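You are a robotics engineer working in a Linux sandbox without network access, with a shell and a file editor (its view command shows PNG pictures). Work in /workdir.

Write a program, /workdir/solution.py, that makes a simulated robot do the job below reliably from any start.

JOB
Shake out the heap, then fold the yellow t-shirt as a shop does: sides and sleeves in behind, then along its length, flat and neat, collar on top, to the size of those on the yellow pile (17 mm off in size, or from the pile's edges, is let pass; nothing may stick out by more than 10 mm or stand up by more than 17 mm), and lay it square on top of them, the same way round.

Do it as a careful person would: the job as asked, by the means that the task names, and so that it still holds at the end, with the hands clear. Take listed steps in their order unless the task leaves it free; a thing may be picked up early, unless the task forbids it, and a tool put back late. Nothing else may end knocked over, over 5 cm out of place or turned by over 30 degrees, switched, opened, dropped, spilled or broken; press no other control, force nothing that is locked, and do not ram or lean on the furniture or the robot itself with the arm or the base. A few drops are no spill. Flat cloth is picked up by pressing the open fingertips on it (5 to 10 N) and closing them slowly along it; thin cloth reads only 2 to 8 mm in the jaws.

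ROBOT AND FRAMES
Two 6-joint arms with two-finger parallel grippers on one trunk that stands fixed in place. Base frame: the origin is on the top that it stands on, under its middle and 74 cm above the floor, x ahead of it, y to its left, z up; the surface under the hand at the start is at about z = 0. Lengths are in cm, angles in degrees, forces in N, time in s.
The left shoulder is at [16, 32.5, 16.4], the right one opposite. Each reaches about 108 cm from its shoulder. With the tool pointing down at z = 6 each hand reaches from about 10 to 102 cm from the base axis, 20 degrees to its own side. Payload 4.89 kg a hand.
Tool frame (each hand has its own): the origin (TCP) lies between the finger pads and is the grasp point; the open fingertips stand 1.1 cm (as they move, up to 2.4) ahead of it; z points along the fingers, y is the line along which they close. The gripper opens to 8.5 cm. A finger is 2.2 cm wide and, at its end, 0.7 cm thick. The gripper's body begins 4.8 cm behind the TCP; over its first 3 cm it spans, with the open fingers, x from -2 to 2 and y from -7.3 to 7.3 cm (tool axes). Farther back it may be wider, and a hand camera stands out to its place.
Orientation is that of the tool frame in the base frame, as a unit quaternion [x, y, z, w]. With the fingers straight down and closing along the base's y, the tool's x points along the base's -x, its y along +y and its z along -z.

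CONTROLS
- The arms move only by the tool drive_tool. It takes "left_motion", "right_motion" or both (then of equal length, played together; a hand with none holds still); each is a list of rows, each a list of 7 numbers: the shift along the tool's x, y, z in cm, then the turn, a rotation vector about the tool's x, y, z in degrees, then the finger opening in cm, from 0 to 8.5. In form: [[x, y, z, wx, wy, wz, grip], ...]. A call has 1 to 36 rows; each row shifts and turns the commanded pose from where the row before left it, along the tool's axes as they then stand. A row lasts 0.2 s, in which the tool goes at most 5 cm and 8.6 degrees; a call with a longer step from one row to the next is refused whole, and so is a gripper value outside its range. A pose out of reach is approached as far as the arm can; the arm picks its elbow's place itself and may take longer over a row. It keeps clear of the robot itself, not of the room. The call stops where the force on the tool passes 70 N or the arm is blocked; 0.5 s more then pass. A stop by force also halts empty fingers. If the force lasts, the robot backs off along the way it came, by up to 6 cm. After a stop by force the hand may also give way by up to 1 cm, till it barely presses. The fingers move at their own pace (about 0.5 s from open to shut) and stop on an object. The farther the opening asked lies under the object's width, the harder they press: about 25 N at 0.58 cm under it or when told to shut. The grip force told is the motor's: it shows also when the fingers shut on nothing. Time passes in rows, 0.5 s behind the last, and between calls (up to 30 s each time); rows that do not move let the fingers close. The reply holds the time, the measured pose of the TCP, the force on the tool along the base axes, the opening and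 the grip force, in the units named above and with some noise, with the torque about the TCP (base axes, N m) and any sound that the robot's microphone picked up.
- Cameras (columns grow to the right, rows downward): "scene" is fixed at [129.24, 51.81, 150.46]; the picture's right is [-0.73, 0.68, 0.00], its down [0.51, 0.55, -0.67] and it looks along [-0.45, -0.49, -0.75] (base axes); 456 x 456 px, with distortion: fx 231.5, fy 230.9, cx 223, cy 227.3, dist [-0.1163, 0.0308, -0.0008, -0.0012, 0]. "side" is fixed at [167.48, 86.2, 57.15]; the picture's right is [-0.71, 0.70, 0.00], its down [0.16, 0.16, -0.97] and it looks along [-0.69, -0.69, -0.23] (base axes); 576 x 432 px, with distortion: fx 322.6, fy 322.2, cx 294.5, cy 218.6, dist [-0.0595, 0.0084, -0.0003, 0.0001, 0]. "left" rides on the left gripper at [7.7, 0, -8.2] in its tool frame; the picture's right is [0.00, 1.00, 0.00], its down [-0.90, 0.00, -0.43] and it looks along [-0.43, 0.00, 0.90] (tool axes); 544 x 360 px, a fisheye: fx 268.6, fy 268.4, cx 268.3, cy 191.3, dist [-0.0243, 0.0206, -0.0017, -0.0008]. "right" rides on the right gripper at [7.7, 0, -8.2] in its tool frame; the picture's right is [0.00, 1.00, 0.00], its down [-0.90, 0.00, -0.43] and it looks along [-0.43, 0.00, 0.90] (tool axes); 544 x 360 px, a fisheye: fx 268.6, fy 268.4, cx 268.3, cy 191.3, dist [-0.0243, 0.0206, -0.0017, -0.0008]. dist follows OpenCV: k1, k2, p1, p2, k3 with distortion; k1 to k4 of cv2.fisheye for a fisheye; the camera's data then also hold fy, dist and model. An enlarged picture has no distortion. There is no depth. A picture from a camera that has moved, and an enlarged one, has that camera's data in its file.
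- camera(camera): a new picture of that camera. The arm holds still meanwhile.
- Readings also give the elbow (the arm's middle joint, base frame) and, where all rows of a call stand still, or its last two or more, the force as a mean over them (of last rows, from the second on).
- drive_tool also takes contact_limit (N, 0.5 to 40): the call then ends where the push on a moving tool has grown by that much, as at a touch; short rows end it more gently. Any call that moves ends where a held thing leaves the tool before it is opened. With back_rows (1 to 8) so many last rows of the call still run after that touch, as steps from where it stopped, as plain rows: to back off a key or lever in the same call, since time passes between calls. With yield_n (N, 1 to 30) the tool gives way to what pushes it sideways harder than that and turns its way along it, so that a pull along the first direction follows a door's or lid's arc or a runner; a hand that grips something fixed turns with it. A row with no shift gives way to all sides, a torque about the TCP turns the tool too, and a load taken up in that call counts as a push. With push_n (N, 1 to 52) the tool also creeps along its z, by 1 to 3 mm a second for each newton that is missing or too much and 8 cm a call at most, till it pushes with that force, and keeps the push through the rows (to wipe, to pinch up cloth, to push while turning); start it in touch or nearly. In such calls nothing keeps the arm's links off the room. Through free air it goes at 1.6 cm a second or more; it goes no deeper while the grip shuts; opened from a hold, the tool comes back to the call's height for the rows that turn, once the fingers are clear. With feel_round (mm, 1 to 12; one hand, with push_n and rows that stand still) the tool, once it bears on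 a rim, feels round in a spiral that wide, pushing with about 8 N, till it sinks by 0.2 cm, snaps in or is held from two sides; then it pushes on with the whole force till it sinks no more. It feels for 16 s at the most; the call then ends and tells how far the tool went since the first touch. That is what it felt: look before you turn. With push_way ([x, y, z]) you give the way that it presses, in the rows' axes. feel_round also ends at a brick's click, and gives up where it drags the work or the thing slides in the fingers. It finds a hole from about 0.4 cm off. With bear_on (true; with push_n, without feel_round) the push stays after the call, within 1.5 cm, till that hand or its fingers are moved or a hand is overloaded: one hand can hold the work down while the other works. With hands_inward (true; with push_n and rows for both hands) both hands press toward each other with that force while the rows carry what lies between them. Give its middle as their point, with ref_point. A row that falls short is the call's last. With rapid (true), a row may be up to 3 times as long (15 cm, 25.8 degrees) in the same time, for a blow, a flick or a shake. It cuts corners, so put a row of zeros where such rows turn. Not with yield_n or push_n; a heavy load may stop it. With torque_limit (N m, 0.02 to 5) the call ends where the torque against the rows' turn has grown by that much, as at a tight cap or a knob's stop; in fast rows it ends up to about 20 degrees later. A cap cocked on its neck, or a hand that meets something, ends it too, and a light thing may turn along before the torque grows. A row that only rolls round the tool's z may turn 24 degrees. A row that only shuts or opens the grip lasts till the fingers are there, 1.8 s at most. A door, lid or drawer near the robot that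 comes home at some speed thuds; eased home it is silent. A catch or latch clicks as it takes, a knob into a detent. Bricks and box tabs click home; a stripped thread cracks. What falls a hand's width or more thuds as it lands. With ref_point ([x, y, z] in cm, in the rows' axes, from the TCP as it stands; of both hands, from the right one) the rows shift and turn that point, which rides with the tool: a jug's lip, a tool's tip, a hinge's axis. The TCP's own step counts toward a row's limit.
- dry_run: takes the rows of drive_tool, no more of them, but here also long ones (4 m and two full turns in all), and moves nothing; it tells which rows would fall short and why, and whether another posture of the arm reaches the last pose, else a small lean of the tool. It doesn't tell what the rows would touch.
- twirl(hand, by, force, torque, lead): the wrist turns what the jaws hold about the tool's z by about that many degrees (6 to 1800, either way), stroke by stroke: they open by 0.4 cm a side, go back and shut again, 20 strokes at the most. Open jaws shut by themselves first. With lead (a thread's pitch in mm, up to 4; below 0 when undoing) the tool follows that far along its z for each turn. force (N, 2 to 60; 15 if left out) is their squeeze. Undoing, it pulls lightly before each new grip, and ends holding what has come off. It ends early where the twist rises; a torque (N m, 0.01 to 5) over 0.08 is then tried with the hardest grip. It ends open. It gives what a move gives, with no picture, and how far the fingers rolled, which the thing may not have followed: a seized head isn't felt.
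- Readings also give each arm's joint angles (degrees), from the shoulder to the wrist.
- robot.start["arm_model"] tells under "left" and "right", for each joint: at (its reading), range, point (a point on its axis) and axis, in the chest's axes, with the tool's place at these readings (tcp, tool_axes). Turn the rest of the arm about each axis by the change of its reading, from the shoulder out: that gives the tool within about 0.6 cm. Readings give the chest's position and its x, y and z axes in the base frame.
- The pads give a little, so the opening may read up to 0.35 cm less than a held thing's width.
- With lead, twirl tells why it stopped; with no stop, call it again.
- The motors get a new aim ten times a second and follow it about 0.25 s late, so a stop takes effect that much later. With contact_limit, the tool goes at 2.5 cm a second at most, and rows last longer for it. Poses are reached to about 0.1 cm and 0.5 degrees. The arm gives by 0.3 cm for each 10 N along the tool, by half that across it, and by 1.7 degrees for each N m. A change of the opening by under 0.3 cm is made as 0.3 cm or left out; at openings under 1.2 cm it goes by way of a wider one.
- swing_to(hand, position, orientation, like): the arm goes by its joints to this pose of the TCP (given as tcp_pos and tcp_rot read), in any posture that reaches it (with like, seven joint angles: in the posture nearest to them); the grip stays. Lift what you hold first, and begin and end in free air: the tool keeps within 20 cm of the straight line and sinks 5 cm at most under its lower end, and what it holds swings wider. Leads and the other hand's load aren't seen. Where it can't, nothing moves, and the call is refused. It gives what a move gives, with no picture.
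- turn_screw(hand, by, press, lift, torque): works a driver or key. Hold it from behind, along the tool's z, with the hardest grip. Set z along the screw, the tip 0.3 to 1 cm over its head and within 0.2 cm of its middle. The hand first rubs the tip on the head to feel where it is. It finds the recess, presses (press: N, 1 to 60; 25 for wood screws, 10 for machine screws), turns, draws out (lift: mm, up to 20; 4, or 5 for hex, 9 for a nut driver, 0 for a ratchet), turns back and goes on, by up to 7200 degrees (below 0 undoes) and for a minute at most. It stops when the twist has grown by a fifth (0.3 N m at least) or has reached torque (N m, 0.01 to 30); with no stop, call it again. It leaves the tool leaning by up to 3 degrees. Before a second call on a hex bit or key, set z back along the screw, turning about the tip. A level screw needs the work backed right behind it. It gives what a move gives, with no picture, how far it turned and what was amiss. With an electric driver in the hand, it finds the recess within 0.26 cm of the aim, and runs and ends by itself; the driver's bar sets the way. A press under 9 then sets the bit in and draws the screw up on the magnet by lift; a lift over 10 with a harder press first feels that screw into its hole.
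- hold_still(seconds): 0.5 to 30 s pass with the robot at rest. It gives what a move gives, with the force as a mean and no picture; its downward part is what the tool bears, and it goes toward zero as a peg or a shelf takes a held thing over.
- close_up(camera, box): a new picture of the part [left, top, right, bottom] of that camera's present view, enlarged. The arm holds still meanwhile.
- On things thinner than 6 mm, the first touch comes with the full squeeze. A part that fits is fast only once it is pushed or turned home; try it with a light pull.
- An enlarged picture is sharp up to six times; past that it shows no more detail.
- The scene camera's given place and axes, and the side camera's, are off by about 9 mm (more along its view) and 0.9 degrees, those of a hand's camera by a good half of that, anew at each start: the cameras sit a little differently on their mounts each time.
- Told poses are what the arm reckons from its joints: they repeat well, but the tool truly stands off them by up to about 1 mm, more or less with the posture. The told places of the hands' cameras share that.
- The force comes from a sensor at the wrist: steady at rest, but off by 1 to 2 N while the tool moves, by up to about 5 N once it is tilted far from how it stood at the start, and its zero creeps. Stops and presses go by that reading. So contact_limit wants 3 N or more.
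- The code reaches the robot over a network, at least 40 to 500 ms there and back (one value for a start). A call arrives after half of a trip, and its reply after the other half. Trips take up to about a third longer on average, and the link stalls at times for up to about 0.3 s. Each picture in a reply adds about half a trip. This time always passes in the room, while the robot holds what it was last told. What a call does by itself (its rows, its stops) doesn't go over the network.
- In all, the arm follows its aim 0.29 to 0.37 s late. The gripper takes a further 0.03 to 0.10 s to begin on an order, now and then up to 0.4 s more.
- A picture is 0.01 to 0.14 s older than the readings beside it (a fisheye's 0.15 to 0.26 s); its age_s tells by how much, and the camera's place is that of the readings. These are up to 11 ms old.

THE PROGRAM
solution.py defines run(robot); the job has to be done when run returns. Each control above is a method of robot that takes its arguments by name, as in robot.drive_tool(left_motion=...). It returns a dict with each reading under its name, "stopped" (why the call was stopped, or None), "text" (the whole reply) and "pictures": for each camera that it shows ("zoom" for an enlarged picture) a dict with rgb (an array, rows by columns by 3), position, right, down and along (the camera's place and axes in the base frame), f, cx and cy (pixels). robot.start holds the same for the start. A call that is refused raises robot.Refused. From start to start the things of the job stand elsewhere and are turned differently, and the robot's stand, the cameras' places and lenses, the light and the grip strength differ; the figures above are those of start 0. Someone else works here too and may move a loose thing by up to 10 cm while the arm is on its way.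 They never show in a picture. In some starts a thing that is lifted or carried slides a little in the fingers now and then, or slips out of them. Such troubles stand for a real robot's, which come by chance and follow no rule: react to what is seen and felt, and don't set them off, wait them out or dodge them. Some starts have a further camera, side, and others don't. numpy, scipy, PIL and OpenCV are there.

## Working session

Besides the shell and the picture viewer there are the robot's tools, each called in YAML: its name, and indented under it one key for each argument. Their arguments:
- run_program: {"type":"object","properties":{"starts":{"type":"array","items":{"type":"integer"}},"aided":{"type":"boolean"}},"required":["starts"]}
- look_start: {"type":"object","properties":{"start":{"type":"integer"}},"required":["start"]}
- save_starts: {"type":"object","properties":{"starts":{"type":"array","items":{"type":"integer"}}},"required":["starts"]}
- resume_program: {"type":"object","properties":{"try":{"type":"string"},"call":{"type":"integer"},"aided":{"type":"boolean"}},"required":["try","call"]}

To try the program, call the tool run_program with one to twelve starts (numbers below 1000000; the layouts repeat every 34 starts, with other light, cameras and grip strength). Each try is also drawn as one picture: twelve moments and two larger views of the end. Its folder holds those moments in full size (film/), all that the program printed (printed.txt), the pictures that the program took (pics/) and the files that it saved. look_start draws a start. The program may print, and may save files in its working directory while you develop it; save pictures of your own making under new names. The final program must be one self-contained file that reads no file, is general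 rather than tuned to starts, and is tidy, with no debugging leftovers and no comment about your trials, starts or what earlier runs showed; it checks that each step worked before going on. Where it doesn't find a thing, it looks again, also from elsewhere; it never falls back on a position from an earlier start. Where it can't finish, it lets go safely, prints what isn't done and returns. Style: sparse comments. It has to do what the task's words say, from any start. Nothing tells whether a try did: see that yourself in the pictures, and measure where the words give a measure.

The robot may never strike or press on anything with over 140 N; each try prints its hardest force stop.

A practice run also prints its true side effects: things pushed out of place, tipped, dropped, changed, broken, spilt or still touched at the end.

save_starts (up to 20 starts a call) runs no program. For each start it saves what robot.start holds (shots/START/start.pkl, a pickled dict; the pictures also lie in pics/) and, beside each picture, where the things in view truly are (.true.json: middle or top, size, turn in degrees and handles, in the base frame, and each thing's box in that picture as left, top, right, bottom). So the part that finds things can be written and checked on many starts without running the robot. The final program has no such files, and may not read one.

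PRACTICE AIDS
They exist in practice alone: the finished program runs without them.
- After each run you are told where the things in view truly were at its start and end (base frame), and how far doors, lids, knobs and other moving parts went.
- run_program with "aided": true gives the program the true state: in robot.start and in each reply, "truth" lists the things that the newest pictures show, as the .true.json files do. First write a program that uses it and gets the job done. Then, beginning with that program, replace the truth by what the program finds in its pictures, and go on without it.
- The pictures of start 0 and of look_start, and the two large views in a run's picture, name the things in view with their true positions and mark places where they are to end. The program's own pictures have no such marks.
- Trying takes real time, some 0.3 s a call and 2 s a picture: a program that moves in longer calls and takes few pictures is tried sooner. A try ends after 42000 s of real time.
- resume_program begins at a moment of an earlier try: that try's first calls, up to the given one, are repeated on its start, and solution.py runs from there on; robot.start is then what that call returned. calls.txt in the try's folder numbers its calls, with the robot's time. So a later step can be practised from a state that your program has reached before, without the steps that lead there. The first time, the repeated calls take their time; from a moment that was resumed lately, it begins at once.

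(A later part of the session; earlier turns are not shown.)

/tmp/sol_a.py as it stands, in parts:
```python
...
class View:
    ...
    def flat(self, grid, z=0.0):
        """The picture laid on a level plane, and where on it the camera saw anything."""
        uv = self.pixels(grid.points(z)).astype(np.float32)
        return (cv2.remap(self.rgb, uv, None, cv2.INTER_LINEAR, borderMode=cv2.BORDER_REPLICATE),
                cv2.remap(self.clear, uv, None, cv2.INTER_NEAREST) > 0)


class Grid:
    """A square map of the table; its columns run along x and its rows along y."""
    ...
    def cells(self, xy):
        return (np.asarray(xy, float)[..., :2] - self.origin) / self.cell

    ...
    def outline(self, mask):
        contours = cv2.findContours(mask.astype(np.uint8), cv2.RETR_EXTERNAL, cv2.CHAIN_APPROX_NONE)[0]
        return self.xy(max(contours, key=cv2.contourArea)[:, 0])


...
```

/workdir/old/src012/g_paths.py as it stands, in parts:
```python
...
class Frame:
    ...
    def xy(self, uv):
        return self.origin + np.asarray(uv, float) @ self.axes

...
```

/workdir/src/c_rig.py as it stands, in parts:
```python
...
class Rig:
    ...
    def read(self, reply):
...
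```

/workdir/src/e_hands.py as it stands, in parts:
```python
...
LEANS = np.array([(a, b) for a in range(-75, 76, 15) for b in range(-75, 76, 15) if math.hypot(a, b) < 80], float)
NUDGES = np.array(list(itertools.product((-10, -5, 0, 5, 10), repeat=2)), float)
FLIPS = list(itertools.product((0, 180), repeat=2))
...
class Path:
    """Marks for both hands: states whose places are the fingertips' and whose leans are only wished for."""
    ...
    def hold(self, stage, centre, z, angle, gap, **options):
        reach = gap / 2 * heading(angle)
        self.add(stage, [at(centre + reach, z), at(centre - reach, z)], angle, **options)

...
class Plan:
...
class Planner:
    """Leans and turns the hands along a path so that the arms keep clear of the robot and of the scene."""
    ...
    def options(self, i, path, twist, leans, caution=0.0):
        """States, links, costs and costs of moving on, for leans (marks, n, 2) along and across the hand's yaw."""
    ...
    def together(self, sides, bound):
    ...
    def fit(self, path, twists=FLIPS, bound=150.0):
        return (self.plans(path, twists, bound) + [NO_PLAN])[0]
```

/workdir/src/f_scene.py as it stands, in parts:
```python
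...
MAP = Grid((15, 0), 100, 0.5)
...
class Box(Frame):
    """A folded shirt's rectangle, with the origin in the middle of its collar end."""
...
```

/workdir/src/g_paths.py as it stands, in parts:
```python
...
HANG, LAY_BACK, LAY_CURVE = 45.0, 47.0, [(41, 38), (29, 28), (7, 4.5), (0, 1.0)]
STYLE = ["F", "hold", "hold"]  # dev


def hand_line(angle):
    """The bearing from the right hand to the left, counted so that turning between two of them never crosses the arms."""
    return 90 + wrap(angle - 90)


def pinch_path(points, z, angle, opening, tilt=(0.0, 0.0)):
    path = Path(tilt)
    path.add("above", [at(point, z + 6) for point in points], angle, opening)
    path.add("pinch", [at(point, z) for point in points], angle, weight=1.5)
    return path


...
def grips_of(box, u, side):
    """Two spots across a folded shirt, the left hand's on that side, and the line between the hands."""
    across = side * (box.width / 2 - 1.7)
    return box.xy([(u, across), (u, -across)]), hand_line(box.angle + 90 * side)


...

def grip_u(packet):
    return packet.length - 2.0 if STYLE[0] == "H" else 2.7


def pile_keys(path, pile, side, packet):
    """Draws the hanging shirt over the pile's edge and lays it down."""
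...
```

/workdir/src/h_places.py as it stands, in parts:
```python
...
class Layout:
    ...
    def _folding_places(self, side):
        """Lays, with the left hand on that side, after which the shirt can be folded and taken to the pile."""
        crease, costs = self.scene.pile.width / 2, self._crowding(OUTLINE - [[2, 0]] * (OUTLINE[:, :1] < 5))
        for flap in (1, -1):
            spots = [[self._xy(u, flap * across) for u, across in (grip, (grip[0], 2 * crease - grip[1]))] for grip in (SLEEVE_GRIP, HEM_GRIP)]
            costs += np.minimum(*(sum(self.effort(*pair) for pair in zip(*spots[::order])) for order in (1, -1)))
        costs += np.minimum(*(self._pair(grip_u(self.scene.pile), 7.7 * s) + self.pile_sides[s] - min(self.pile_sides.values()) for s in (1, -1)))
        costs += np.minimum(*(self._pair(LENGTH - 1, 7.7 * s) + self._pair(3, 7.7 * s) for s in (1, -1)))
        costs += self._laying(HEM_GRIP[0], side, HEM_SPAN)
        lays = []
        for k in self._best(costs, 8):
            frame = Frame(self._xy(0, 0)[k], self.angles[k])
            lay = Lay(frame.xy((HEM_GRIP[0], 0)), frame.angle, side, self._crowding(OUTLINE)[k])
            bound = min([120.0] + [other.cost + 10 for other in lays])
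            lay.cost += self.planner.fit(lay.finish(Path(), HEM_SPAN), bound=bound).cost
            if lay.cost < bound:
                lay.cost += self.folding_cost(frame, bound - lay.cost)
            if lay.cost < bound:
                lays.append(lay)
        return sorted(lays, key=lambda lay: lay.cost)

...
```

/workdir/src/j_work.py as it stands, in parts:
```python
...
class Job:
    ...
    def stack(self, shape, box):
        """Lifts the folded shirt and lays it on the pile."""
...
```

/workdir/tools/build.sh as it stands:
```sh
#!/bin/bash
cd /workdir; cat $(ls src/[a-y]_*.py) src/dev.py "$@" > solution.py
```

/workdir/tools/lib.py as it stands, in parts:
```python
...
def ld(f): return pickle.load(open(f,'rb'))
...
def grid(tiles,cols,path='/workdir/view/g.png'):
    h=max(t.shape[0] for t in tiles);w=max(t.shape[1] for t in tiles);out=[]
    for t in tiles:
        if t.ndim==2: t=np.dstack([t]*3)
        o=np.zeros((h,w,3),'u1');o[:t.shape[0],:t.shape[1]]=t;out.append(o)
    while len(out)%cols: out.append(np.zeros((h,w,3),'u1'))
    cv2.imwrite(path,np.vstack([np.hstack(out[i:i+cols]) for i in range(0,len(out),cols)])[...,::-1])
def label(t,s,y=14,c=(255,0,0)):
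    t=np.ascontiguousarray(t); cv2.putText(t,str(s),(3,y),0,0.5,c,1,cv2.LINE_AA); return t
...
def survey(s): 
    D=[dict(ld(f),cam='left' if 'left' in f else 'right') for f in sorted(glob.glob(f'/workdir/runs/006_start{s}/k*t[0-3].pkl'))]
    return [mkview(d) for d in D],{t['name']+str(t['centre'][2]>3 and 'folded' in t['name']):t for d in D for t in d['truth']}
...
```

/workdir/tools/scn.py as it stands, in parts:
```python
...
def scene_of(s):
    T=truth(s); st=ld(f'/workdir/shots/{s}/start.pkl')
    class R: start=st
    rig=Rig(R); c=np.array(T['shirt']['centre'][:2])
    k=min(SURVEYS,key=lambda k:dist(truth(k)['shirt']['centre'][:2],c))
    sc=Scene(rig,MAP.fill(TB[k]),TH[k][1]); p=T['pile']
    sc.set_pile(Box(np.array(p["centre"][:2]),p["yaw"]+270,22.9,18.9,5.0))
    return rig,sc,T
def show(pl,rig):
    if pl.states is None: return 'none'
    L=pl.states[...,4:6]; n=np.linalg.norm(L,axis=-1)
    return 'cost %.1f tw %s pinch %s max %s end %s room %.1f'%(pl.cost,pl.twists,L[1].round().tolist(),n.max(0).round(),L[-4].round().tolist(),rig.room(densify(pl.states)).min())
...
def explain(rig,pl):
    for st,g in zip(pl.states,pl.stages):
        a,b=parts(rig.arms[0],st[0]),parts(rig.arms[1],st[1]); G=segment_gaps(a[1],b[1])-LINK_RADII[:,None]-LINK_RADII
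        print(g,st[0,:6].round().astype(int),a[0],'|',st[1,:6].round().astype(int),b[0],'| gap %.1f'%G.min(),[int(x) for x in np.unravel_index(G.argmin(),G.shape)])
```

View /workdir/view/g.png

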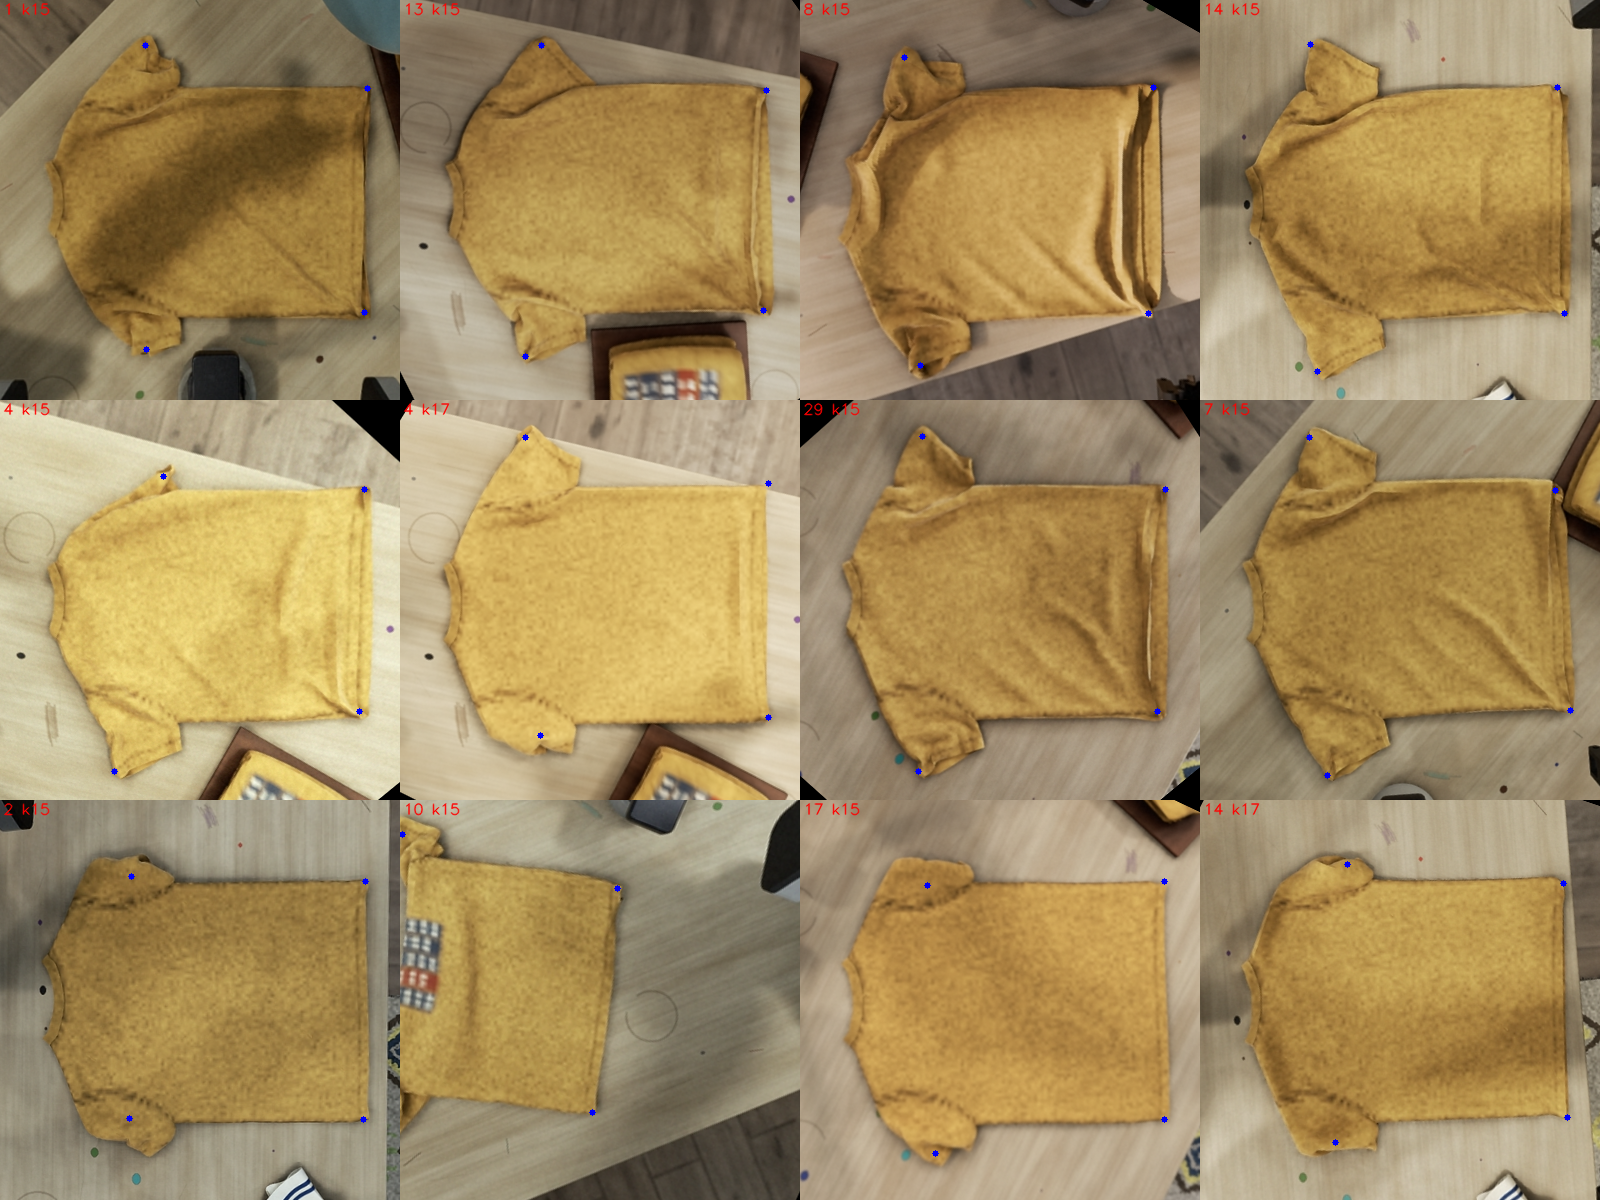

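```bash
cd /workdir; mkdir -p old/src014; cp src/*.py old/src014/; cat tools/sim.py; cat src/d_view.py | sed -n 1,110p
```

```text
"""kinematic fake with a crude renderer"""
import pickle,sys,os,json,glob,time,traceback
G={}; exec(compile(open('/workdir/solution.py').read(),'/workdir/solution.py','exec'),G); globals().update({k:v for k,v in G.items() if not k.startswith('__')})
G['keep']=lambda *a:None
VERB=os.environ.get('V','1')
G['log']=lambda *a:print(*a) if VERB!='0' else None
G['say']=(lambda *a:None) if VERB!='2' else G['say']
ld=lambda f:pickle.load(open(f,'rb'))
TB=ld('/tmp/TB.pkl');TH=ld('/tmp/TH.pkl')
rng=np.random.default_rng(1)
NO=cv2.GaussianBlur(rng.normal(0,1,(1024,1024)).astype('f4'),(0,0),1.5); NO/=NO.std()
BIG=cv2.GaussianBlur(rng.normal(0,1,(1024,1024)).astype('f4'),(0,0),9); BIG/=BIG.std()
def tex(T,xy,cell=0.12): return cv2.remap(T,((xy/cell)%1023).astype('f4'),None,cv2.INTER_LINEAR)
def truth(s):
    T={}
    for f in glob.glob(f'/workdir/shots/{s}/pics/*.true.json'):
        for t in json.load(open(f))['things']:
            if t['name']=='yellow t-shirt': T['shirt']=t
            if t['name']=='folded yellow t-shirt' and t['centre'][2]>3: T['pile']=t
    return T
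SURVEYS=[0,1,2,9,12,15,17,18,20,27,28,32]
UG=Grid((20,0),40,0.1)
class Fake:
    Refused=RuntimeError
    def __init__(s,i):
        s.start=ld(f'/workdir/shots/{i}/start.pkl'); s.cur=dict(s.start); T=truth(i); s.arms={h:Arm(s.start,h) for h in HANDS}
        c=np.array(T['shirt']['centre'][:2]); k=min(SURVEYS,key=lambda k:dist(truth(k)['shirt']['centre'][:2],c))
        s.table=MAP.fill(TB[k]); s.others=np.any([s.table&False]+list(TH[k][1]),0)
        s.pile=Frame(np.array(T['pile']['centre'][:2]),T['pile']['yaw']+270)
        oc=np.array(T['shirt']['own_corners'])[2:,:2]; m=oc.mean(0); s.frame=Frame(m,bearing(oc[0]-oc[1])); d=dist(*oc)/2+1
        s.poly=np.array([(d,0),(4,7),(-4,7),(-d,0),(-4,-7),(4,-7)]); s.kind='heap'; s.face=(-1)**i; s.print=None
        s.P={h:np.array(s.start[h+'_tcp_pos'],float) for h in HANDS}; s.R={h:Rotation.from_quat(s.start[h+'_tcp_rot']).as_matrix() for h in HANDS}
        s.g={h:8.5 for h in HANDS}; s.held={h:False for h in HANDS}; s.trail=[]; s.awake=0; s.minroom=99
    def tips(s): return np.array([s.P[h]+2.4*s.R[h][:,2] for h in HANDS])
    def drive_tool(s,**kw):
        s.cur=dict(s.cur,stopped=None,text=''); n=max(len(kw.get(h+'_motion',[])) for h in HANDS); assert 0<n<=36
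        for k in range(n):
            was=any(s.held.values())
            for h in HANDS:
                if h+'_motion' not in kw: continue
                r=kw[h+'_motion'][k]; m=3 if kw.get('rapid') else 1
                assert np.linalg.norm(r[:3])<=5*m and np.linalg.norm(r[3:6])<=8.6*m and 0<=r[6]<=8.5,r
                s.P[h]=s.P[h]+s.R[h]@np.array(r[:3]); s.R[h]=s.R[h]@Rotation.from_rotvec(r[3:6],degrees=True).as_matrix()
                if r[6]==0 and s.g[h]>0: s.held[h]=s.tips()[HANDS.index(h),2]<2; s.pinched=s.tips()[:,:2]; s.trail=[]
                if r[6]>0: s.held[h]=False
                s.g[h]=r[6]
            sol=[s.arms[h].solve(s.P[h],s.R[h]) for h in HANDS]; s.minroom=min(s.minroom,sol[0][2],sol[1][2],arms_gap(sol[0][1],sol[1][1]))
            if was: s.trail.append(s.tips()[:,:2]); s.awake+=.2
            if was and not any(s.held.values()): s.released()
            if kw.get('contact_limit')==4:
                span={'heap':43,'rect':29.5,'flat':29.5}.get(s.kind,30); t=s.tips(); over=dist(*t)-span
                if over>0:
                    for h,sg in zip(HANDS,(-1,1)): s.P[h]=s.P[h]+sg*over/2*unit(t[0]-t[1])
                    s.cur['stopped']='touch'; break
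        for h in HANDS:
            R=s.R[h]; low=s.P[h][2]+2.38*R[2,2]-1.1*abs(R[2,0]); F=max(0,0.3-low)*33; j=s.arms[h].solve(s.P[h],R)[0]
            s.cur.update({h+'_tcp_pos':np.round(s.P[h]+[0,0,.03*F],2).tolist(),h+'_tcp_rot':list(Rotation.from_matrix(R).as_quat()),h+'_width':0.3 if s.held[h] else s.g[h],h+'_joint angles':[j[0],j[1],0,*j[2:]],h+'_wrist_force':[0,0,round(F,1)]})
        s.cur['clock']+=n*.2+.7
        return s.cur
    def released(s):
        L,R=s.trail[-1]; mid=(L+R)/2; way=unit(perp(L-R)); way*=np.sign(way@(mid-np.mean(s.trail[-6],0)))
        if s.kind=='heap':
            s.frame=Frame(mid+10*way,bearing(-way)); s.kind='rect'; H=[(11,0),(11,22.5),(14,21),(19,16),(44,16)]
            s.poly=np.array(H+[(u,-v) for u,v in H[::-1]]); s.print=(13,19,-s.face)
        elif s.kind in('rect','flat') and (s.frame.uv(s.pinched)[:,0]>30).all():
            sg=np.sign(s.frame.uv(s.pinched[0])[1]); s.frame=Frame(mid-41.7*way,bearing(way)); s.face*=sg*np.sign(s.frame.uv(L)[1])
            s.poly=OUTLINE.copy(); s.kind='flat'; s.print=(11,20,1) if s.face<0 else None
        elif s.kind in('flat','fold1'):
            a,b=s.frame.uv(s.pinched),s.frame.uv(s.trail[-1]); sg=np.sign(a[0,1]); cr=(sg*(a[:,1]+b[:,1])/2-1.25+.55).mean()
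            m=UG.fill(s.poly)&(sg*UG.points()[...,1]<cr); s.poly=UG.outline(m)[::3]; s.kind={'flat':'fold1','fold1':'fold2'}[s.kind]
        elif s.kind=='fold2' and s.frame.uv(s.pinched)[0,0]>35: s.poly=UG.outline(UG.fill(s.poly)&(UG.points()[...,0]<22.5))[::3]; s.kind='fold3'
        elif s.kind in('fold2','fold3'): s.kind='done'; s.poly=s.poly*0; print('   placed at',s.pile.uv(s.trail[-1]).round(1).tolist())
        else: print('   ?? unexpected release',s.kind)
        print('   FAKE ->',s.kind,s.frame.origin.round(1),round(s.frame.angle,1),'face',s.face)
    def hold_still(s,seconds): s.cur=dict(s.cur); s.cur['clock']+=seconds; return s.cur
    def render(s,pic,shape):
        v=View(dict(pic,rgb=np.zeros((*shape,3),'u1'))); rays=v.rays(np.stack(np.meshgrid(np.arange(shape[1]),np.arange(shape[0])),-1))
        hit=lambda z:(v.place+rays*((z-v.place[2])/np.minimum(rays[...,2:],-1e-3)))[...,:2]
        xy=hit(0); im=np.array([90,80,70.])*(1+.1*tex(BIG,hit(-74),.5))[...,None]
        on=MAP.sample(s.table,xy)>.5; im[on]=(np.array([170,155,135.])*(1+.02*tex(NO,xy)+.035*tex(BIG,xy,.2))[...,None])[on]
        on=MAP.sample(s.others,xy)>.5; im[on]=(np.array([150,160,170.])*(1+.3*np.sign(tex(NO,xy,.5)))[...,None])[on]
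        def cloth(uv,on,pr):
            im[on]=(np.array([200,160,65.])*(1+.05*tex(NO,uv))[...,None])[on]
            if pr:
                p=on&(uv[...,0]>pr[0])&(uv[...,0]<pr[1])&(abs(uv[...,1])<6); chk=(1+.4*np.sign(np.sin(uv[...,0]*4)*np.sin(uv[...,1]*4)))[...,None]
                im[p]=(np.array([110,110,125.])*chk)[p]; p&=abs(uv[...,1]-1.6*pr[2])<1.2; im[p]=(np.array([170,90,70.])*chk)[p]
        if s.kind!='done':
            uv=s.frame.uv(hit(.4)); cloth(uv,UG.sample(UG.fill(s.poly),uv)>.5,s.print)
        if s.kind=='heap':
            for z in (2,4,6,8): uv=s.frame.uv(hit(z)); cloth(uv+z*7,np.linalg.norm(uv,axis=-1)<7.5-.6*z,None)
        for z in (1,2,3,4,5): uv=s.pile.uv(hit(z)); cloth(uv,(abs(uv)<[11.45,9.45]).all(-1),(1,8,1) if z==5 else None)
        return dict(pic,rgb=np.clip(im,0,255).astype('u1'))
    def pic(s,h):
        R=s.R[h]; return dict(s.start['pictures'][h],position=s.P[h]+R@[7.7,0,-8.2],right=R[:,1],down=R@[-.902,0,-.431],along=R@[-.431,0,.902])
    def camera(s,camera): return {'pictures':{camera:s.render(s.pic(camera),(360,544))}}
    def close_up(s,camera,box):
        p=s.pic(camera); v=View(p); q=v.rays([box[:2],box[2:],(box[0],box[3]),(box[2],box[1])])@v.axes.T; q=q[:,:2]/q[:,2:]; lo,hi=q.min(0),q.max(0); f=540/(hi-lo).max()
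        p=dict(p,f=f,fy=f,cx=-lo[0]*f,cy=-lo[1]*f,model=None); return {'pictures':{'zoom':s.render(p,tuple(((hi-lo)*f).astype(int)[::-1]))}}
if __name__=='__main__':
    os.makedirs('/tmp/fk',exist_ok=True); os.chdir('/tmp/fk')
    for i in sys.argv[1:]:
        print('== start',i); t=time.time(); f=Fake(int(i))
        try: G['run'](f)
        except Exception: traceback.print_exc()
        print('== end',i,f.kind,'clock %.0f awake %.0f minroom %.1f cpu %.0f'%(f.cur['clock'],f.awake,f.minroom,time.time()-t),flush=True)


# ---------------------------------------------------------------- pictures

class View:
    """A picture with its camera's place and lens."""

    def __init__(self, picture, hand=None):
        self.rgb = np.ascontiguousarray(picture["rgb"])
        self.hand = hand
        self.told_place = np.array(picture["position"], float)
        self.told_axes = np.array([picture[k] for k in ("right", "down", "along")], float)
        self.place, self.axes = self.told_place, self.told_axes
        self.focal = np.array([picture["f"], picture.get("fy", picture["f"])])
        self.centre = np.array([picture["cx"], picture["cy"]])
        self.fisheye = picture["dist"] if picture.get("model") == "fisheye" else None
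        self.clear = np.ones(self.rgb.shape[:2], np.uint8)

    def remount(self, error):
        """Corrects the told pose by the mount's shift (cm) and turn (degrees), in the camera's axes."""
        self.place = self.told_place + error[:3] @ self.told_axes
        self.axes = Rotation.from_rotvec(error[3:], degrees=True).as_matrix() @ self.told_axes

    def hide(self, links, radii):
        """Marks the pixels that these capsules cover."""
        height, width = self.clear.shape
        rays = self.rays(np.stack(np.meshgrid(np.arange(2, width, 5), np.arange(2, height, 5)), -1))
        length = np.minimum(self.place[2] / np.maximum(-rays[..., 2:], 1e-3), 200)
        sight = np.stack([self.place + rays, self.place + rays * length], -2)
        free = ((segment_gaps(sight, links) > radii).all(-1) & (rays @ self.axes[2] > 0.5)).astype(np.uint8)
        self.clear = cv2.resize(cv2.erode(free, np.ones((3, 3))), (width, height), interpolation=cv2.INTER_NEAREST)

    def cover(self, corners):
        """Marks the pixels that a box with these corners covers."""
        local = (corners - self.place) @ self.axes.T
        if (local[:, 2] > 5).all():
            cv2.fillConvexPoly(self.clear, hull(self.project(local)).round().astype(np.int32), 0)

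    def _bend(self, angle):
        return angle * (1 + sum(k * angle ** (2 * n + 2) for n, k in enumerate(self.fisheye)))

    def pixels(self, points):
        return self.project((np.asarray(points, float) - self.place) @ self.axes.T)

    def project(self, local):
        off = np.maximum(np.hypot(local[..., 0], local[..., 1]), 1e-9)
        angle = np.minimum(np.arctan2(off, local[..., 2]), 1.45)
        scale = (np.tan(angle) if self.fisheye is None else self._bend(angle)) / off
        return self.centre + self.focal * local[..., :2] * scale[..., None]

    def rays(self, pixels):
        flat = (np.asarray(pixels, float) - self.centre) / self.focal
        off = np.maximum(np.linalg.norm(flat, axis=-1), 1e-9)
        if self.fisheye is None:
            angle = np.arctan(off)
        else:
            angles = np.linspace(0, 1.45, 300)
            angle = np.interp(off, self._bend(angles), angles)
        return np.concatenate([flat * (np.sin(angle) / off)[..., None], np.cos(angle)[..., None]], -1) @ self.axes

    def flat(self, grid, z=0.0):
        """The picture laid on a level plane, and where on it the camera saw anything."""
        uv = self.pixels(grid.points(z)).astype(np.float32)
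        return (cv2.remap(self.rgb, uv, None, cv2.INTER_LINEAR, borderMode=cv2.BORDER_REPLICATE),
                cv2.remap(self.clear, uv, None, cv2.INTER_NEAREST) > 0)


class Grid:
    """A square map of the table; its columns run along x and its rows along y."""

    def __init__(self, centre, half, cell):
        self.origin, self.cell, self.size = np.asarray(centre, float)[:2] - half, cell, int(round(2 * half / cell))

    def points(self, z=0.0):
        ticks = np.arange(self.size) * self.cell
        x, y = np.meshgrid(self.origin[0] + ticks, self.origin[1] + ticks)
        return np.stack([x, y, z + 0 * x], -1)

    def xy(self, cells):
        return self.origin + np.asarray(cells, float) * self.cell

    def cells(self, xy):
        return (np.asarray(xy, float)[..., :2] - self.origin) / self.cell

    def sample(self, image, xy):
        cells = self.cells(xy).reshape(-1, 2)
        values = ndimage.map_coordinates(np.asarray(image, np.float32), cells.T[::-1], order=1, mode="nearest")
        return values.reshape(np.shape(xy)[:-1])

    def fill(self, polygon):
        mask = np.zeros((self.size, self.size), np.uint8)
        return cv2.fillPoly(mask, [np.round(self.cells(polygon) * 16).astype(np.int32)], 1, shift=4) > 0

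    def blur(self, image, sigma):
        return cv2.GaussianBlur(np.asarray(image, np.float32), (0, 0), sigma / self.cell)

    def depth(self, mask):
        """The distance to the mask's edge, positive inside."""
        inside, outside = (cv2.distanceTransform(m.astype(np.uint8), cv2.DIST_L2, 5) for m in (mask, ~mask))
        return np.clip(inside - outside - np.where(mask, 0.5, -0.5), -1e3, 1e3) * self.cell

    def grow(self, mask, by):
        return self.depth(mask) > -by

    def close(self, mask, by):
        """Fills gaps up to twice that wide or, below zero, removes parts that thin."""
        return self.grow(self.grow(mask, by), -by)

    def pieces(self, mask, least):
        """The mask's connected parts of at least that area, the largest first."""
```

```bash
cd /workdir; export OMP_NUM_THREADS=1
python - <<'E'
p='src/g_paths.py'; s=open(p).read()
s=s.replace('STYLE = ["F", "hold", "hold"]  # dev\n','')
s=s[:s.index('def grip_u(packet):')]+'''def pile_keys(path, pile, side, packet, run_up=6.0):
    """Draws the hanging shirt's lower end over the pile's collar end, lays it down and opens the far fingers."""
    line, gap, hang = hand_line(pile.angle - 90 * side), packet.width - 3.7, pile.length - 4.2
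    end, way = (pile.length + packet.length) / 2 - 3.4, pile.axes[0]
    keys = [(-run_up / 2.4, hang - 3, 0), (4.5, hang - 7, 10), (11, 7.5, 15), (end - 3, 4, 20), (end, 1.8, 20)]
    (path.carry if path.marks else path.hold)("lift", pile.xy((-run_up, 0)), pile.top + hang + 2, line, gap)
    for along, height, roll in keys:
        path.hold("lay", pile.xy((along, 0)), pile.top + height, line, gap, roll=roll * way)
    path.weights[-1] = 1.0
    for stage, height in (("open", 1.8), ("rise", 8.0)):
        path.hold(stage, pile.xy((end + 2.8, 0)), pile.top + height, line, gap, grip=6.4, roll=20 * way)
    return path


def place_path(packet, pile, side, run_up=6.0):
    """Lifts the folded shirt by its fold and takes it to the pile."""
    points, line = grips_of(packet, packet.length - 2.0, side)
    path, hang = pinch_path(points, 0.4, line, 5.0, 8 * packet.axes[0]), pile.length - 4.0
    for along, height in ((0.06, 0.14), (0.27, 0.47), (0.46, 0.8), (0.58, 1.1)):
        path.hold("lift", packet.xy((packet.length - 4 - along * hang, 0)), 1 + height * hang, line, packet.width - 3.7)
    return pile_keys(path, pile, side, packet, run_up)
'''
open(p,'w').write(s)
p='src/h_places.py'; s=open(p).read()
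s=s.replace('grip_u(self.scene.pile)','self.scene.pile.length - 2')
open(p,'w').write(s)
E
tools/build.sh; cat > /tmp/pc.py <<'E'
exec(open('/workdir/tools/scn.py').read())
log=lambda *a:None
for s in sys.argv[1:]:
    try: rig,sc,T=scene_of(int(s))
    except KeyError as e: print(s,'no truth',e); continue
    out=[]; pl=Planner(rig,sc)
    for ru in (6,3,0):
        out.append(str(ru)+str([round(float(pl.fit(pile_keys(Path(),sc.pile,side,sc.pile,ru),bound=400).cost),1) for side in (1,-1)]))
    print(s,sc.pile.centre,sc.pile.angle%360,*out,flush=True)
E
python /tmp/pc.py $(seq 0 16) > /tmp/p1.txt & python /tmp/pc.py $(seq 17 33) > /tmp/p2.txt; wait; cat /tmp/p1.txt /tmp/p2.txt
```

```text
0 [33.2 38.7] 309.0 6[9.6, 3.6] 3[8.4, 2.8] 0[7.2, 2.2]
1 [41.6 32.8] 346.0 6[11.7, 0.6] 3[11.8, 0.3] 0[11.8, 0.1]
2 [ 33.4 -47.1] 180.0 6[17.6, inf] 3[17.6, inf] 0[17.5, inf]
3 [34.2 44.1] 303.0 6[141.0, 4.9] 3[25.2, 4.1] 0[14.3, 3.4]
4 [34.4 38.4] 330.0 6[11.4, 6.4] 3[10.0, 4.1] 0[9.6, 2.8]
5 [31.2 42.3] 325.0 6[inf, inf] 3[29.8, 18.8] 0[14.7, 6.5]
6 [34.6 43.2] 301.0 6[96.5, 4.6] 3[8.7, 3.9] 0[6.7, 3.2]
7 [41.6 36.9] 303.0 6[7.9, 1.6] 3[7.1, 1.2] 0[6.3, 1.0]
8 [39.8 30.9] 349.0 6[9.1, 0.7] 3[9.2, 0.3] 0[9.3, 0.2]
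9 [ 42.3 -44.8] 212.0 6[7.8, 40.3] 3[7.8, 39.6] 0[7.8, 39.4]
10 [42.1 32.1] 317.0 6[5.5, 0.8] 3[5.1, 0.5] 0[5.0, 0.3]
11 [ 34.  -49.7] 185.0 6[18.7, inf] 3[18.6, inf] 0[18.6, inf]
12 [22.3 -8. ] 221.0 6[2.5, 3.7] 3[2.5, 3.7] 0[2.5, 3.6]
13 [34.6 38. ] 301.0 6[5.4, 3.2] 3[4.1, 2.5] 0[3.6, 2.1]
14 [ 35.7 -50.1] 204.0 6[21.8, inf] 3[21.8, inf] 0[21.8, inf]
15 [ 28.2 -13.3] 218.0 6[2.2, 1.9] 3[2.2, 1.9] 0[2.2, 1.9]
16 [ 37.  -49.7] 159.0 6[8.2, inf] 3[7.8, inf] 0[7.5, inf]Traceback (most recent call last):
  File "/tmp/pc.py", line 1, in <module>
    exec(open('/workdir/tools/scn.py').read())
    ~~~~^^^^^^^^^^^^^^^^^^^^^^^^^^^^^^^^^^^^^^
  File "<string>", line 1, in <module>
  File "<string>", line 27, in <module>
FileNotFoundError: [Errno 2] No such file or directory: '/workdir/view/g.png'
```

```bash
cd /workdir; export OMP_NUM_THREADS=1; cat tools/lib.py; sed -i "s#^\(.*\)os.remove('/workdir/view/g.png')#\1pass#" tools/lib.py; python /tmp/pc.py $(seq 17 25) > /tmp/p1.txt & python /tmp/pc.py $(seq 26 33) > /tmp/p2.txt; wait; cat /tmp/p1.txt /tmp/p2.txt
```

```text
import glob,pickle,re,sys,os,json,time
for _f in sorted(glob.glob('/workdir/src/[a-y]_*.py')): exec(compile(open(_f).read(),_f,'exec'))
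def ld(f): return pickle.load(open(f,'rb'))
def log(*a): print(*a)
def keep(*a): pass
np.set_printoptions(linewidth=200,suppress=True,precision=2)
def grid(tiles,cols,path='/workdir/view/g.png'):
    h=max(t.shape[0] for t in tiles);w=max(t.shape[1] for t in tiles);out=[]
    for t in tiles:
        if t.ndim==2: t=np.dstack([t]*3)
        o=np.zeros((h,w,3),'u1');o[:t.shape[0],:t.shape[1]]=t;out.append(o)
    while len(out)%cols: out.append(np.zeros((h,w,3),'u1'))
    cv2.imwrite(path,np.vstack([np.hstack(out[i:i+cols]) for i in range(0,len(out),cols)])[...,::-1])
def label(t,s,y=14,c=(255,0,0)):
    t=np.ascontiguousarray(t); cv2.putText(t,str(s),(3,y),0,0.5,c,1,cv2.LINE_AA); return t
class Stub:
    def __init__(s,state): s.state=state; s.arms=ARMS
ARMS=[Arm(ld('/workdir/shots/2/start.pkl'),h) for h in HANDS]
def mkview(d,errors=None):
    i=HANDS.index(d['cam']); v=View(d['pic'],i); v.hide(*blockers(ARMS,d['state'],i))
    if errors is not None: v.remount(errors[i])
    return v
SURVEYS=[0,1,2,9,12,15,17,18,20,27,28,32]
def survey(s): 
    D=[dict(ld(f),cam='left' if 'left' in f else 'right') for f in sorted(glob.glob(f'/workdir/runs/006_start{s}/k*t[0-3].pkl'))]
    return [mkview(d) for d in D],{t['name']+str(t['centre'][2]>3 and 'folded' in t['name']):t for d in D for t in d['truth']}
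if os.path.exists('/workdir/view/g.png'): os.remove('/workdir/view/g.png')
def draw(S,V,z=0.3,half=32,px=320):
    g=Grid(S.centre,half,2*half/px); im=V.flat(g,z)[0].copy()
    for c,ar in S.reds: cv2.circle(im,tuple(int(x) for x in g.cells(c)),int((ar/3.14)**.5/g.cell),(0,0,255),1)
    cv2.polylines(im,[g.cells(S.rim).round().astype('i4')],True,(0,130,0)); return g,im
17 [ 44.5 -43.7] 196.0 6[3.5, 83.6] 3[3.5, 83.0] 0[3.5, 82.6]
18 [41.3 35.6] 332.0 6[12.3, 0.9] 3[12.3, 0.5] 0[12.1, 0.3]
19 [ 47.6 -46.6] 153.0 6[35.9, inf] 3[3.2, inf] 0[2.2, inf]
20 [17.5 -7.4] 225.0 6[7.4, 5.9] 3[7.4, 5.8] 0[7.4, 5.5]
21 [ 42.7 -46.8] 199.0 6[6.5, inf] 3[6.5, inf] 0[6.5, inf]
22 [35.5 41.9] 319.0 6[16.3, 3.7] 3[14.8, 3.0] 0[13.7, 2.6]
23 [38.8 36.9] 303.0 6[7.2, 2.1] 3[6.3, 1.7] 0[5.4, 1.3]
24 [38.3 40.6] 290.0 6[6.7, 2.2] 3[4.8, 2.0] 0[3.8, 1.7]
25 [ 30.7 -48.8] 198.0 6[inf, inf] 3[inf, inf] 0[inf, inf]
26 [41.9 32.4] 340.0 6[10.1, 0.5] 3[9.7, 0.2] 0[9.5, 0.1]
27 [41.7 33.2] 283.0 6[2.5, 1.2] 3[1.9, 0.9] 0[1.6, 0.7]
28 no truth 'pile'
29 [ 43.1 -48. ] 200.0 6[6.5, inf] 3[6.5, inf] 0[6.4, inf]
30 [43.6 34.8] 306.0 6[7.8, 1.1] 3[6.3, 0.9] 0[5.4, 0.7]
31 [34.5 43. ] 312.0 6[16.0, 4.6] 3[12.3, 3.6] 0[10.5, 3.1]
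32 no truth 'pile'
33 [39.1 31.7] 338.0 6[8.1, 1.3] 3[7.7, 0.6] 0[7.5, 0.4]
```

```bash
cd /workdir; export OMP_NUM_THREADS=1; sed -i '/^if os.path.exists(.\/workdir\/view\/g.png.)/d' tools/lib.py; cat >> tools/scn.py <<'E'
def loose(pl,path,twists=FLIPS):
    """best plan regardless of clearance"""
    coarse=np.broadcast_to(LEANS,(len(path.marks),*LEANS.shape)); best=None
    for pair in twists:
        cost,chain=pl.together([pl.options(i,path,pair[i],coarse) for i in (0,1)],1e9)
        fine=[pl.options(i,path,pair[i],LEANS[chain[i]][:,None]+NUDGES) for i in (0,1)]; cost,chain=pl.together(fine,1e9)
        st=np.stack([side[0][np.arange(len(p)),p] for side,p in zip(fine,chain)],1)
        if best is None or cost<best.cost: best=Plan(cost,st,path.stages,pair)
    return best
E
cat > /tmp/p25.py <<'E'
exec(open('/workdir/tools/scn.py').read())
log=lambda *a:None
rig,sc,T=scene_of(25); pl=Planner(rig,sc); P=sc.pile
for side in (1,-1):
  for nar in (0,3,6,8):
    b=Box(P.centre,P.angle,22.2,P.width-nar); L=loose(pl,pile_keys(Path(),P,side,b)); print(side,nar,show(L,rig))
    if nar==0 and side==1: explain(rig,L)
E
python /tmp/p25.py; python - <<'E'
import json,glob
for s in (28,32,12,15,20):
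    seen={}
    for f in glob.glob(f'/workdir/shots/{s}/pics/*.true.json'):
        for t in json.load(open(f))['things']: seen[t['name']+str(t['centre'][2])]=(t['centre'],t.get('yaw'))
    print(s,{k:v for k,v in seen.items() if 'shirt' in k or 'board' in k or 'towel' in k})
E
ls runs | grep "_start28\|_start32\|_start12\|_start15\|_start20"
```

```text
1 0 cost 38.5 tw (180, 0) pinch [[5.0, 17.0], [9.0, -13.0]] max [55. 61.] end [[36.0, 17.0], [32.0, -0.0]] room 3.0
lift [ 45 -35  28 108  -1  21] r6.8 j[ 51  43  47 107  78 161] own2-6 28.1 hand 18.1 mast2-3 14.3 | [ 50 -51  28 108   9 -13] r15.7 j[ -32    0   98   83   84 -141] own2-6 27.7 hand 15.7 mast1-2 22.4 | gap 8.7 [8, 7]
lay [ 42 -37  23 108   5  17] r6.6 j[ 52  46  46 104  76 162] own2-6 28.0 hand 18.5 mast2-3 13.6 | [ 47 -52  23 108   9 -13] r15.3 j[ -36   -3  108   90   85 -144] own2-6 26.2 hand 15.5 mast1-2 23.0 | gap 7.6 [8, 7]
lay [ 36 -39  19 108  16  16] r5.8 j[ 55  50  45  98  68 163] own2-6 28.0 hand 19.7 mast2-2 12.4 | [ 40 -54  19 108   9 -13] r11.5 j[ -44   -9  119   94   87 -152] own2-6 23.2 hand 15.2 mast1-2 24.6 | gap 6.5 [8, 7]
lay [ 30 -41  14 108  30  20] r6.1 j[ 55  52  51 102  54 163] own2-6 28.0 hand 21.7 mast2-2 12.0 | [ 34 -56  15 108  19 -10] r11.0 j[ -46   -8  125   97   97 -153] own1-9 20.6 hand 13.4 mast1-2 25.2 | gap 5.8 [9, 1]
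lay [ 25 -42  11 108  36  17] r5.8 j[ 58  57  47  98  50 163] own2-6 28.0 hand 22.2 mast2-2 10.4 | [ 30 -57  11 108  32   0] r10.6 j[ -43   -5  131  101  111 -146] own1-9 18.7 hand 10.6 mast1-2 24.5 | gap 4.1 [8, 7]
lay [ 23 -43   8 108  43  14] r5.0 j[ 59  62  40  90  47 162] own2-6 28.0 hand 22.7 mast2-2 9.2 | [ 27 -58   9 108  43  -2] r9.5 j[ -43    3  130   98  116 -143] own0-10 17.4 hand 9.5 mast1-2 24.6 | gap 3.6 [9, 1]
open [ 20 -44   8 108  48  15] r5.2 j[ 60  63  41  90  42 161] own2-6 28.0 hand 23.3 mast2-2 8.8 | [ 25 -59   8 108  51   6] r7.8 j[ -41    5  132   97  125 -136] own0-10 16.0 hand 7.8 mast1-2 24.1 | gap 3.0 [8, 7]
rise [ 20 -44  14 108  51  22] r6.6 j[ 58  57  46  92  36 160] own2-6 28.0 hand 23.9 mast2-2 10.0 | [ 25 -59  14 108  60   9] r7.0 j[ -37    5  125   78  129 -126] own0-10 16.0 hand 7.0 mast1-2 23.4 | gap 3.4 [10, 1]
1 3 cost 32.7 tw (180, 0) pinch [[8.0, 24.0], [11.0, -17.0]] max [50. 56.] end [[40.0, 23.0], [41.0, -13.0]] room 3.2
1 6 cost 36.7 tw (180, 0) pinch [[11.0, 30.0], [8.0, -24.0]] max [56. 60.] end [[40.0, 23.0], [36.0, -30.0]] room 3.1
1 8 cost 37.6 tw (180, 0) pinch [[11.0, 30.0], [9.0, -29.0]] max [56. 71.] end [[43.0, 30.0], [38.0, -35.0]] room 3.1
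-1 0 cost 306.0 tw (0, 0) pinch [[18.0, 74.0], [-36.0, 30.0]] max [76. 67.] end [[32.0, 63.0], [-6.0, 66.0]] room 1.2
-1 3 cost 340.4 tw (0, 0) pinch [[21.0, 49.0], [-42.0, 34.0]] max [75. 75.] end [[38.0, 60.0], [0.0, 63.0]] room -1.7
-1 6 cost 407.5 tw (0, 0) pinch [[26.0, 50.0], [-39.0, 40.0]] max [76. 82.] end [[38.0, 60.0], [-9.0, 76.0]] room -2.2
-1 8 cost 456.5 tw (0, 0) pinch [[22.0, 44.0], [-41.0, 45.0]] max [68. 81.] end [[37.0, 33.0], [4.0, 70.0]] room 1.6
28 {'yellow t-shirt3.2': ([14.8, 9.9, 3.2], None), 'fern print tea towel2.9': ([31.4, 52.2, 2.9], None)}
32 {'yellow t-shirt3.2': ([14.8, 9.9, 3.2], None), 'fern print tea towel2.9': ([31.4, 52.2, 2.9], None)}
12 {'yellow t-shirt3.2': ([4.3, 15.7, 3.2], None), 'folded yellow t-shirt3.9': ([22.3, -8.0, 3.9], -49.0), 'folded yellow t-shirt1.8': ([23.0, -8.6, 1.8], -50.0), 'stock board0.4': ([22.5, -8.3, 0.4], -49.0)}
15 {'yellow t-shirt3.2': ([4.3, 15.8, 3.2], None), 'folded yellow t-shirt3.9': ([28.2, -13.3, 3.9], -52.0), 'folded yellow t-shirt1.8': ([29.0, -14.2, 1.8], -54.0)}
20 {'yellow t-shirt3.2': ([-3.6, 24.6, 3.2], None), 'folded yellow t-shirt3.9': ([17.5, -7.4, 3.9], -45.0), 'folded yellow t-shirt1.8': ([18.0, -7.7, 1.8], -46.0), 'stock board0.4': ([17.7, -7.6, 0.4], -45.0)}
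006_start12
006_start15
006_start20
006_start28
006_start32
```

```bash
cd /workdir; export OMP_NUM_THREADS=1; cat > /tmp/cd.py <<'E'
exec(open('/workdir/tools/lib.py').read())
TB=ld('/tmp/TB.pkl');TH=ld('/tmp/TH.pkl'); T=[]
for s in (12,20,28,32,0,2):
    V,tr=survey(s); print(s,{k:(t['centre'],t.get('yaw')) for k,t in tr.items() if 'shirt' in k or 'board' in k or 'towel' in k}, TB[s].round().tolist())
    g=Grid((15,0),85,0.35); acc=[]; W=[]
    for v in V:
        im,seen=v.flat(g,1.0); acc.append(np.where(seen[...,None],im,np.nan))
    im=np.nan_to_num(np.nanmedian(acc,0)).astype('u1').copy()
    cv2.polylines(im,[g.cells(TB[s]).round().astype('i4')],True,(0,255,0))
    for c,r in [((16,32.5),8.5),((16,-32.5),8.5),((0,0),6)]: cv2.circle(im,tuple(int(x) for x in g.cells(c)),int(r/g.cell),(0,0,255),2)
    for m in TH[s][1]: cv2.polylines(im,[g.cells(MAP.outline(m)).round().astype('i4')],True,(255,0,0))
    T.append(label(im,s))
grid(T,3)
E
python /tmp/cd.py 2>&1 | grep -v Warn
```

```text
  im=np.nan_to_num(np.nanmedian(acc,0)).astype('u1').copy()
12 {'yellow t-shirtFalse': ([4.3, 15.7, 3.2], None)} [[10.0, -62.0], [67.0, -5.0], [-18.0, 80.0], [-75.0, 23.0]]
20 {'yellow t-shirtFalse': ([-3.6, 24.6, 3.2], None)} [[3.0, -55.0], [60.0, 1.0], [-24.0, 86.0], [-81.0, 30.0]]
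28 {'yellow t-shirtFalse': ([14.8, 9.9, 3.2], None)} [[-36.0, -51.0], [44.0, -51.0], [44.0, 69.0], [-36.0, 69.0]]
32 {'yellow t-shirtFalse': ([14.8, 9.9, 3.2], None)} [[-36.0, -52.0], [44.0, -52.0], [44.0, 68.0], [-36.0, 68.0]]
0 {'yellow t-shirtFalse': ([12.5, 18.5, 3.2], None), 'folded yellow t-shirtTrue': ([33.2, 38.7, 3.9], 39.0)} [[5.0, -61.0], [90.0, 24.0], [34.0, 81.0], [-51.0, -5.0]]
2 {'yellow t-shirtFalse': ([34.8, -10.1, 3.2], None), 'fern print tea towelFalse': ([51.4, 32.2, 2.9], None)} [[-17.0, -70.0], [63.0, -70.0], [64.0, 48.0], [-16.0, 48.0]]
```

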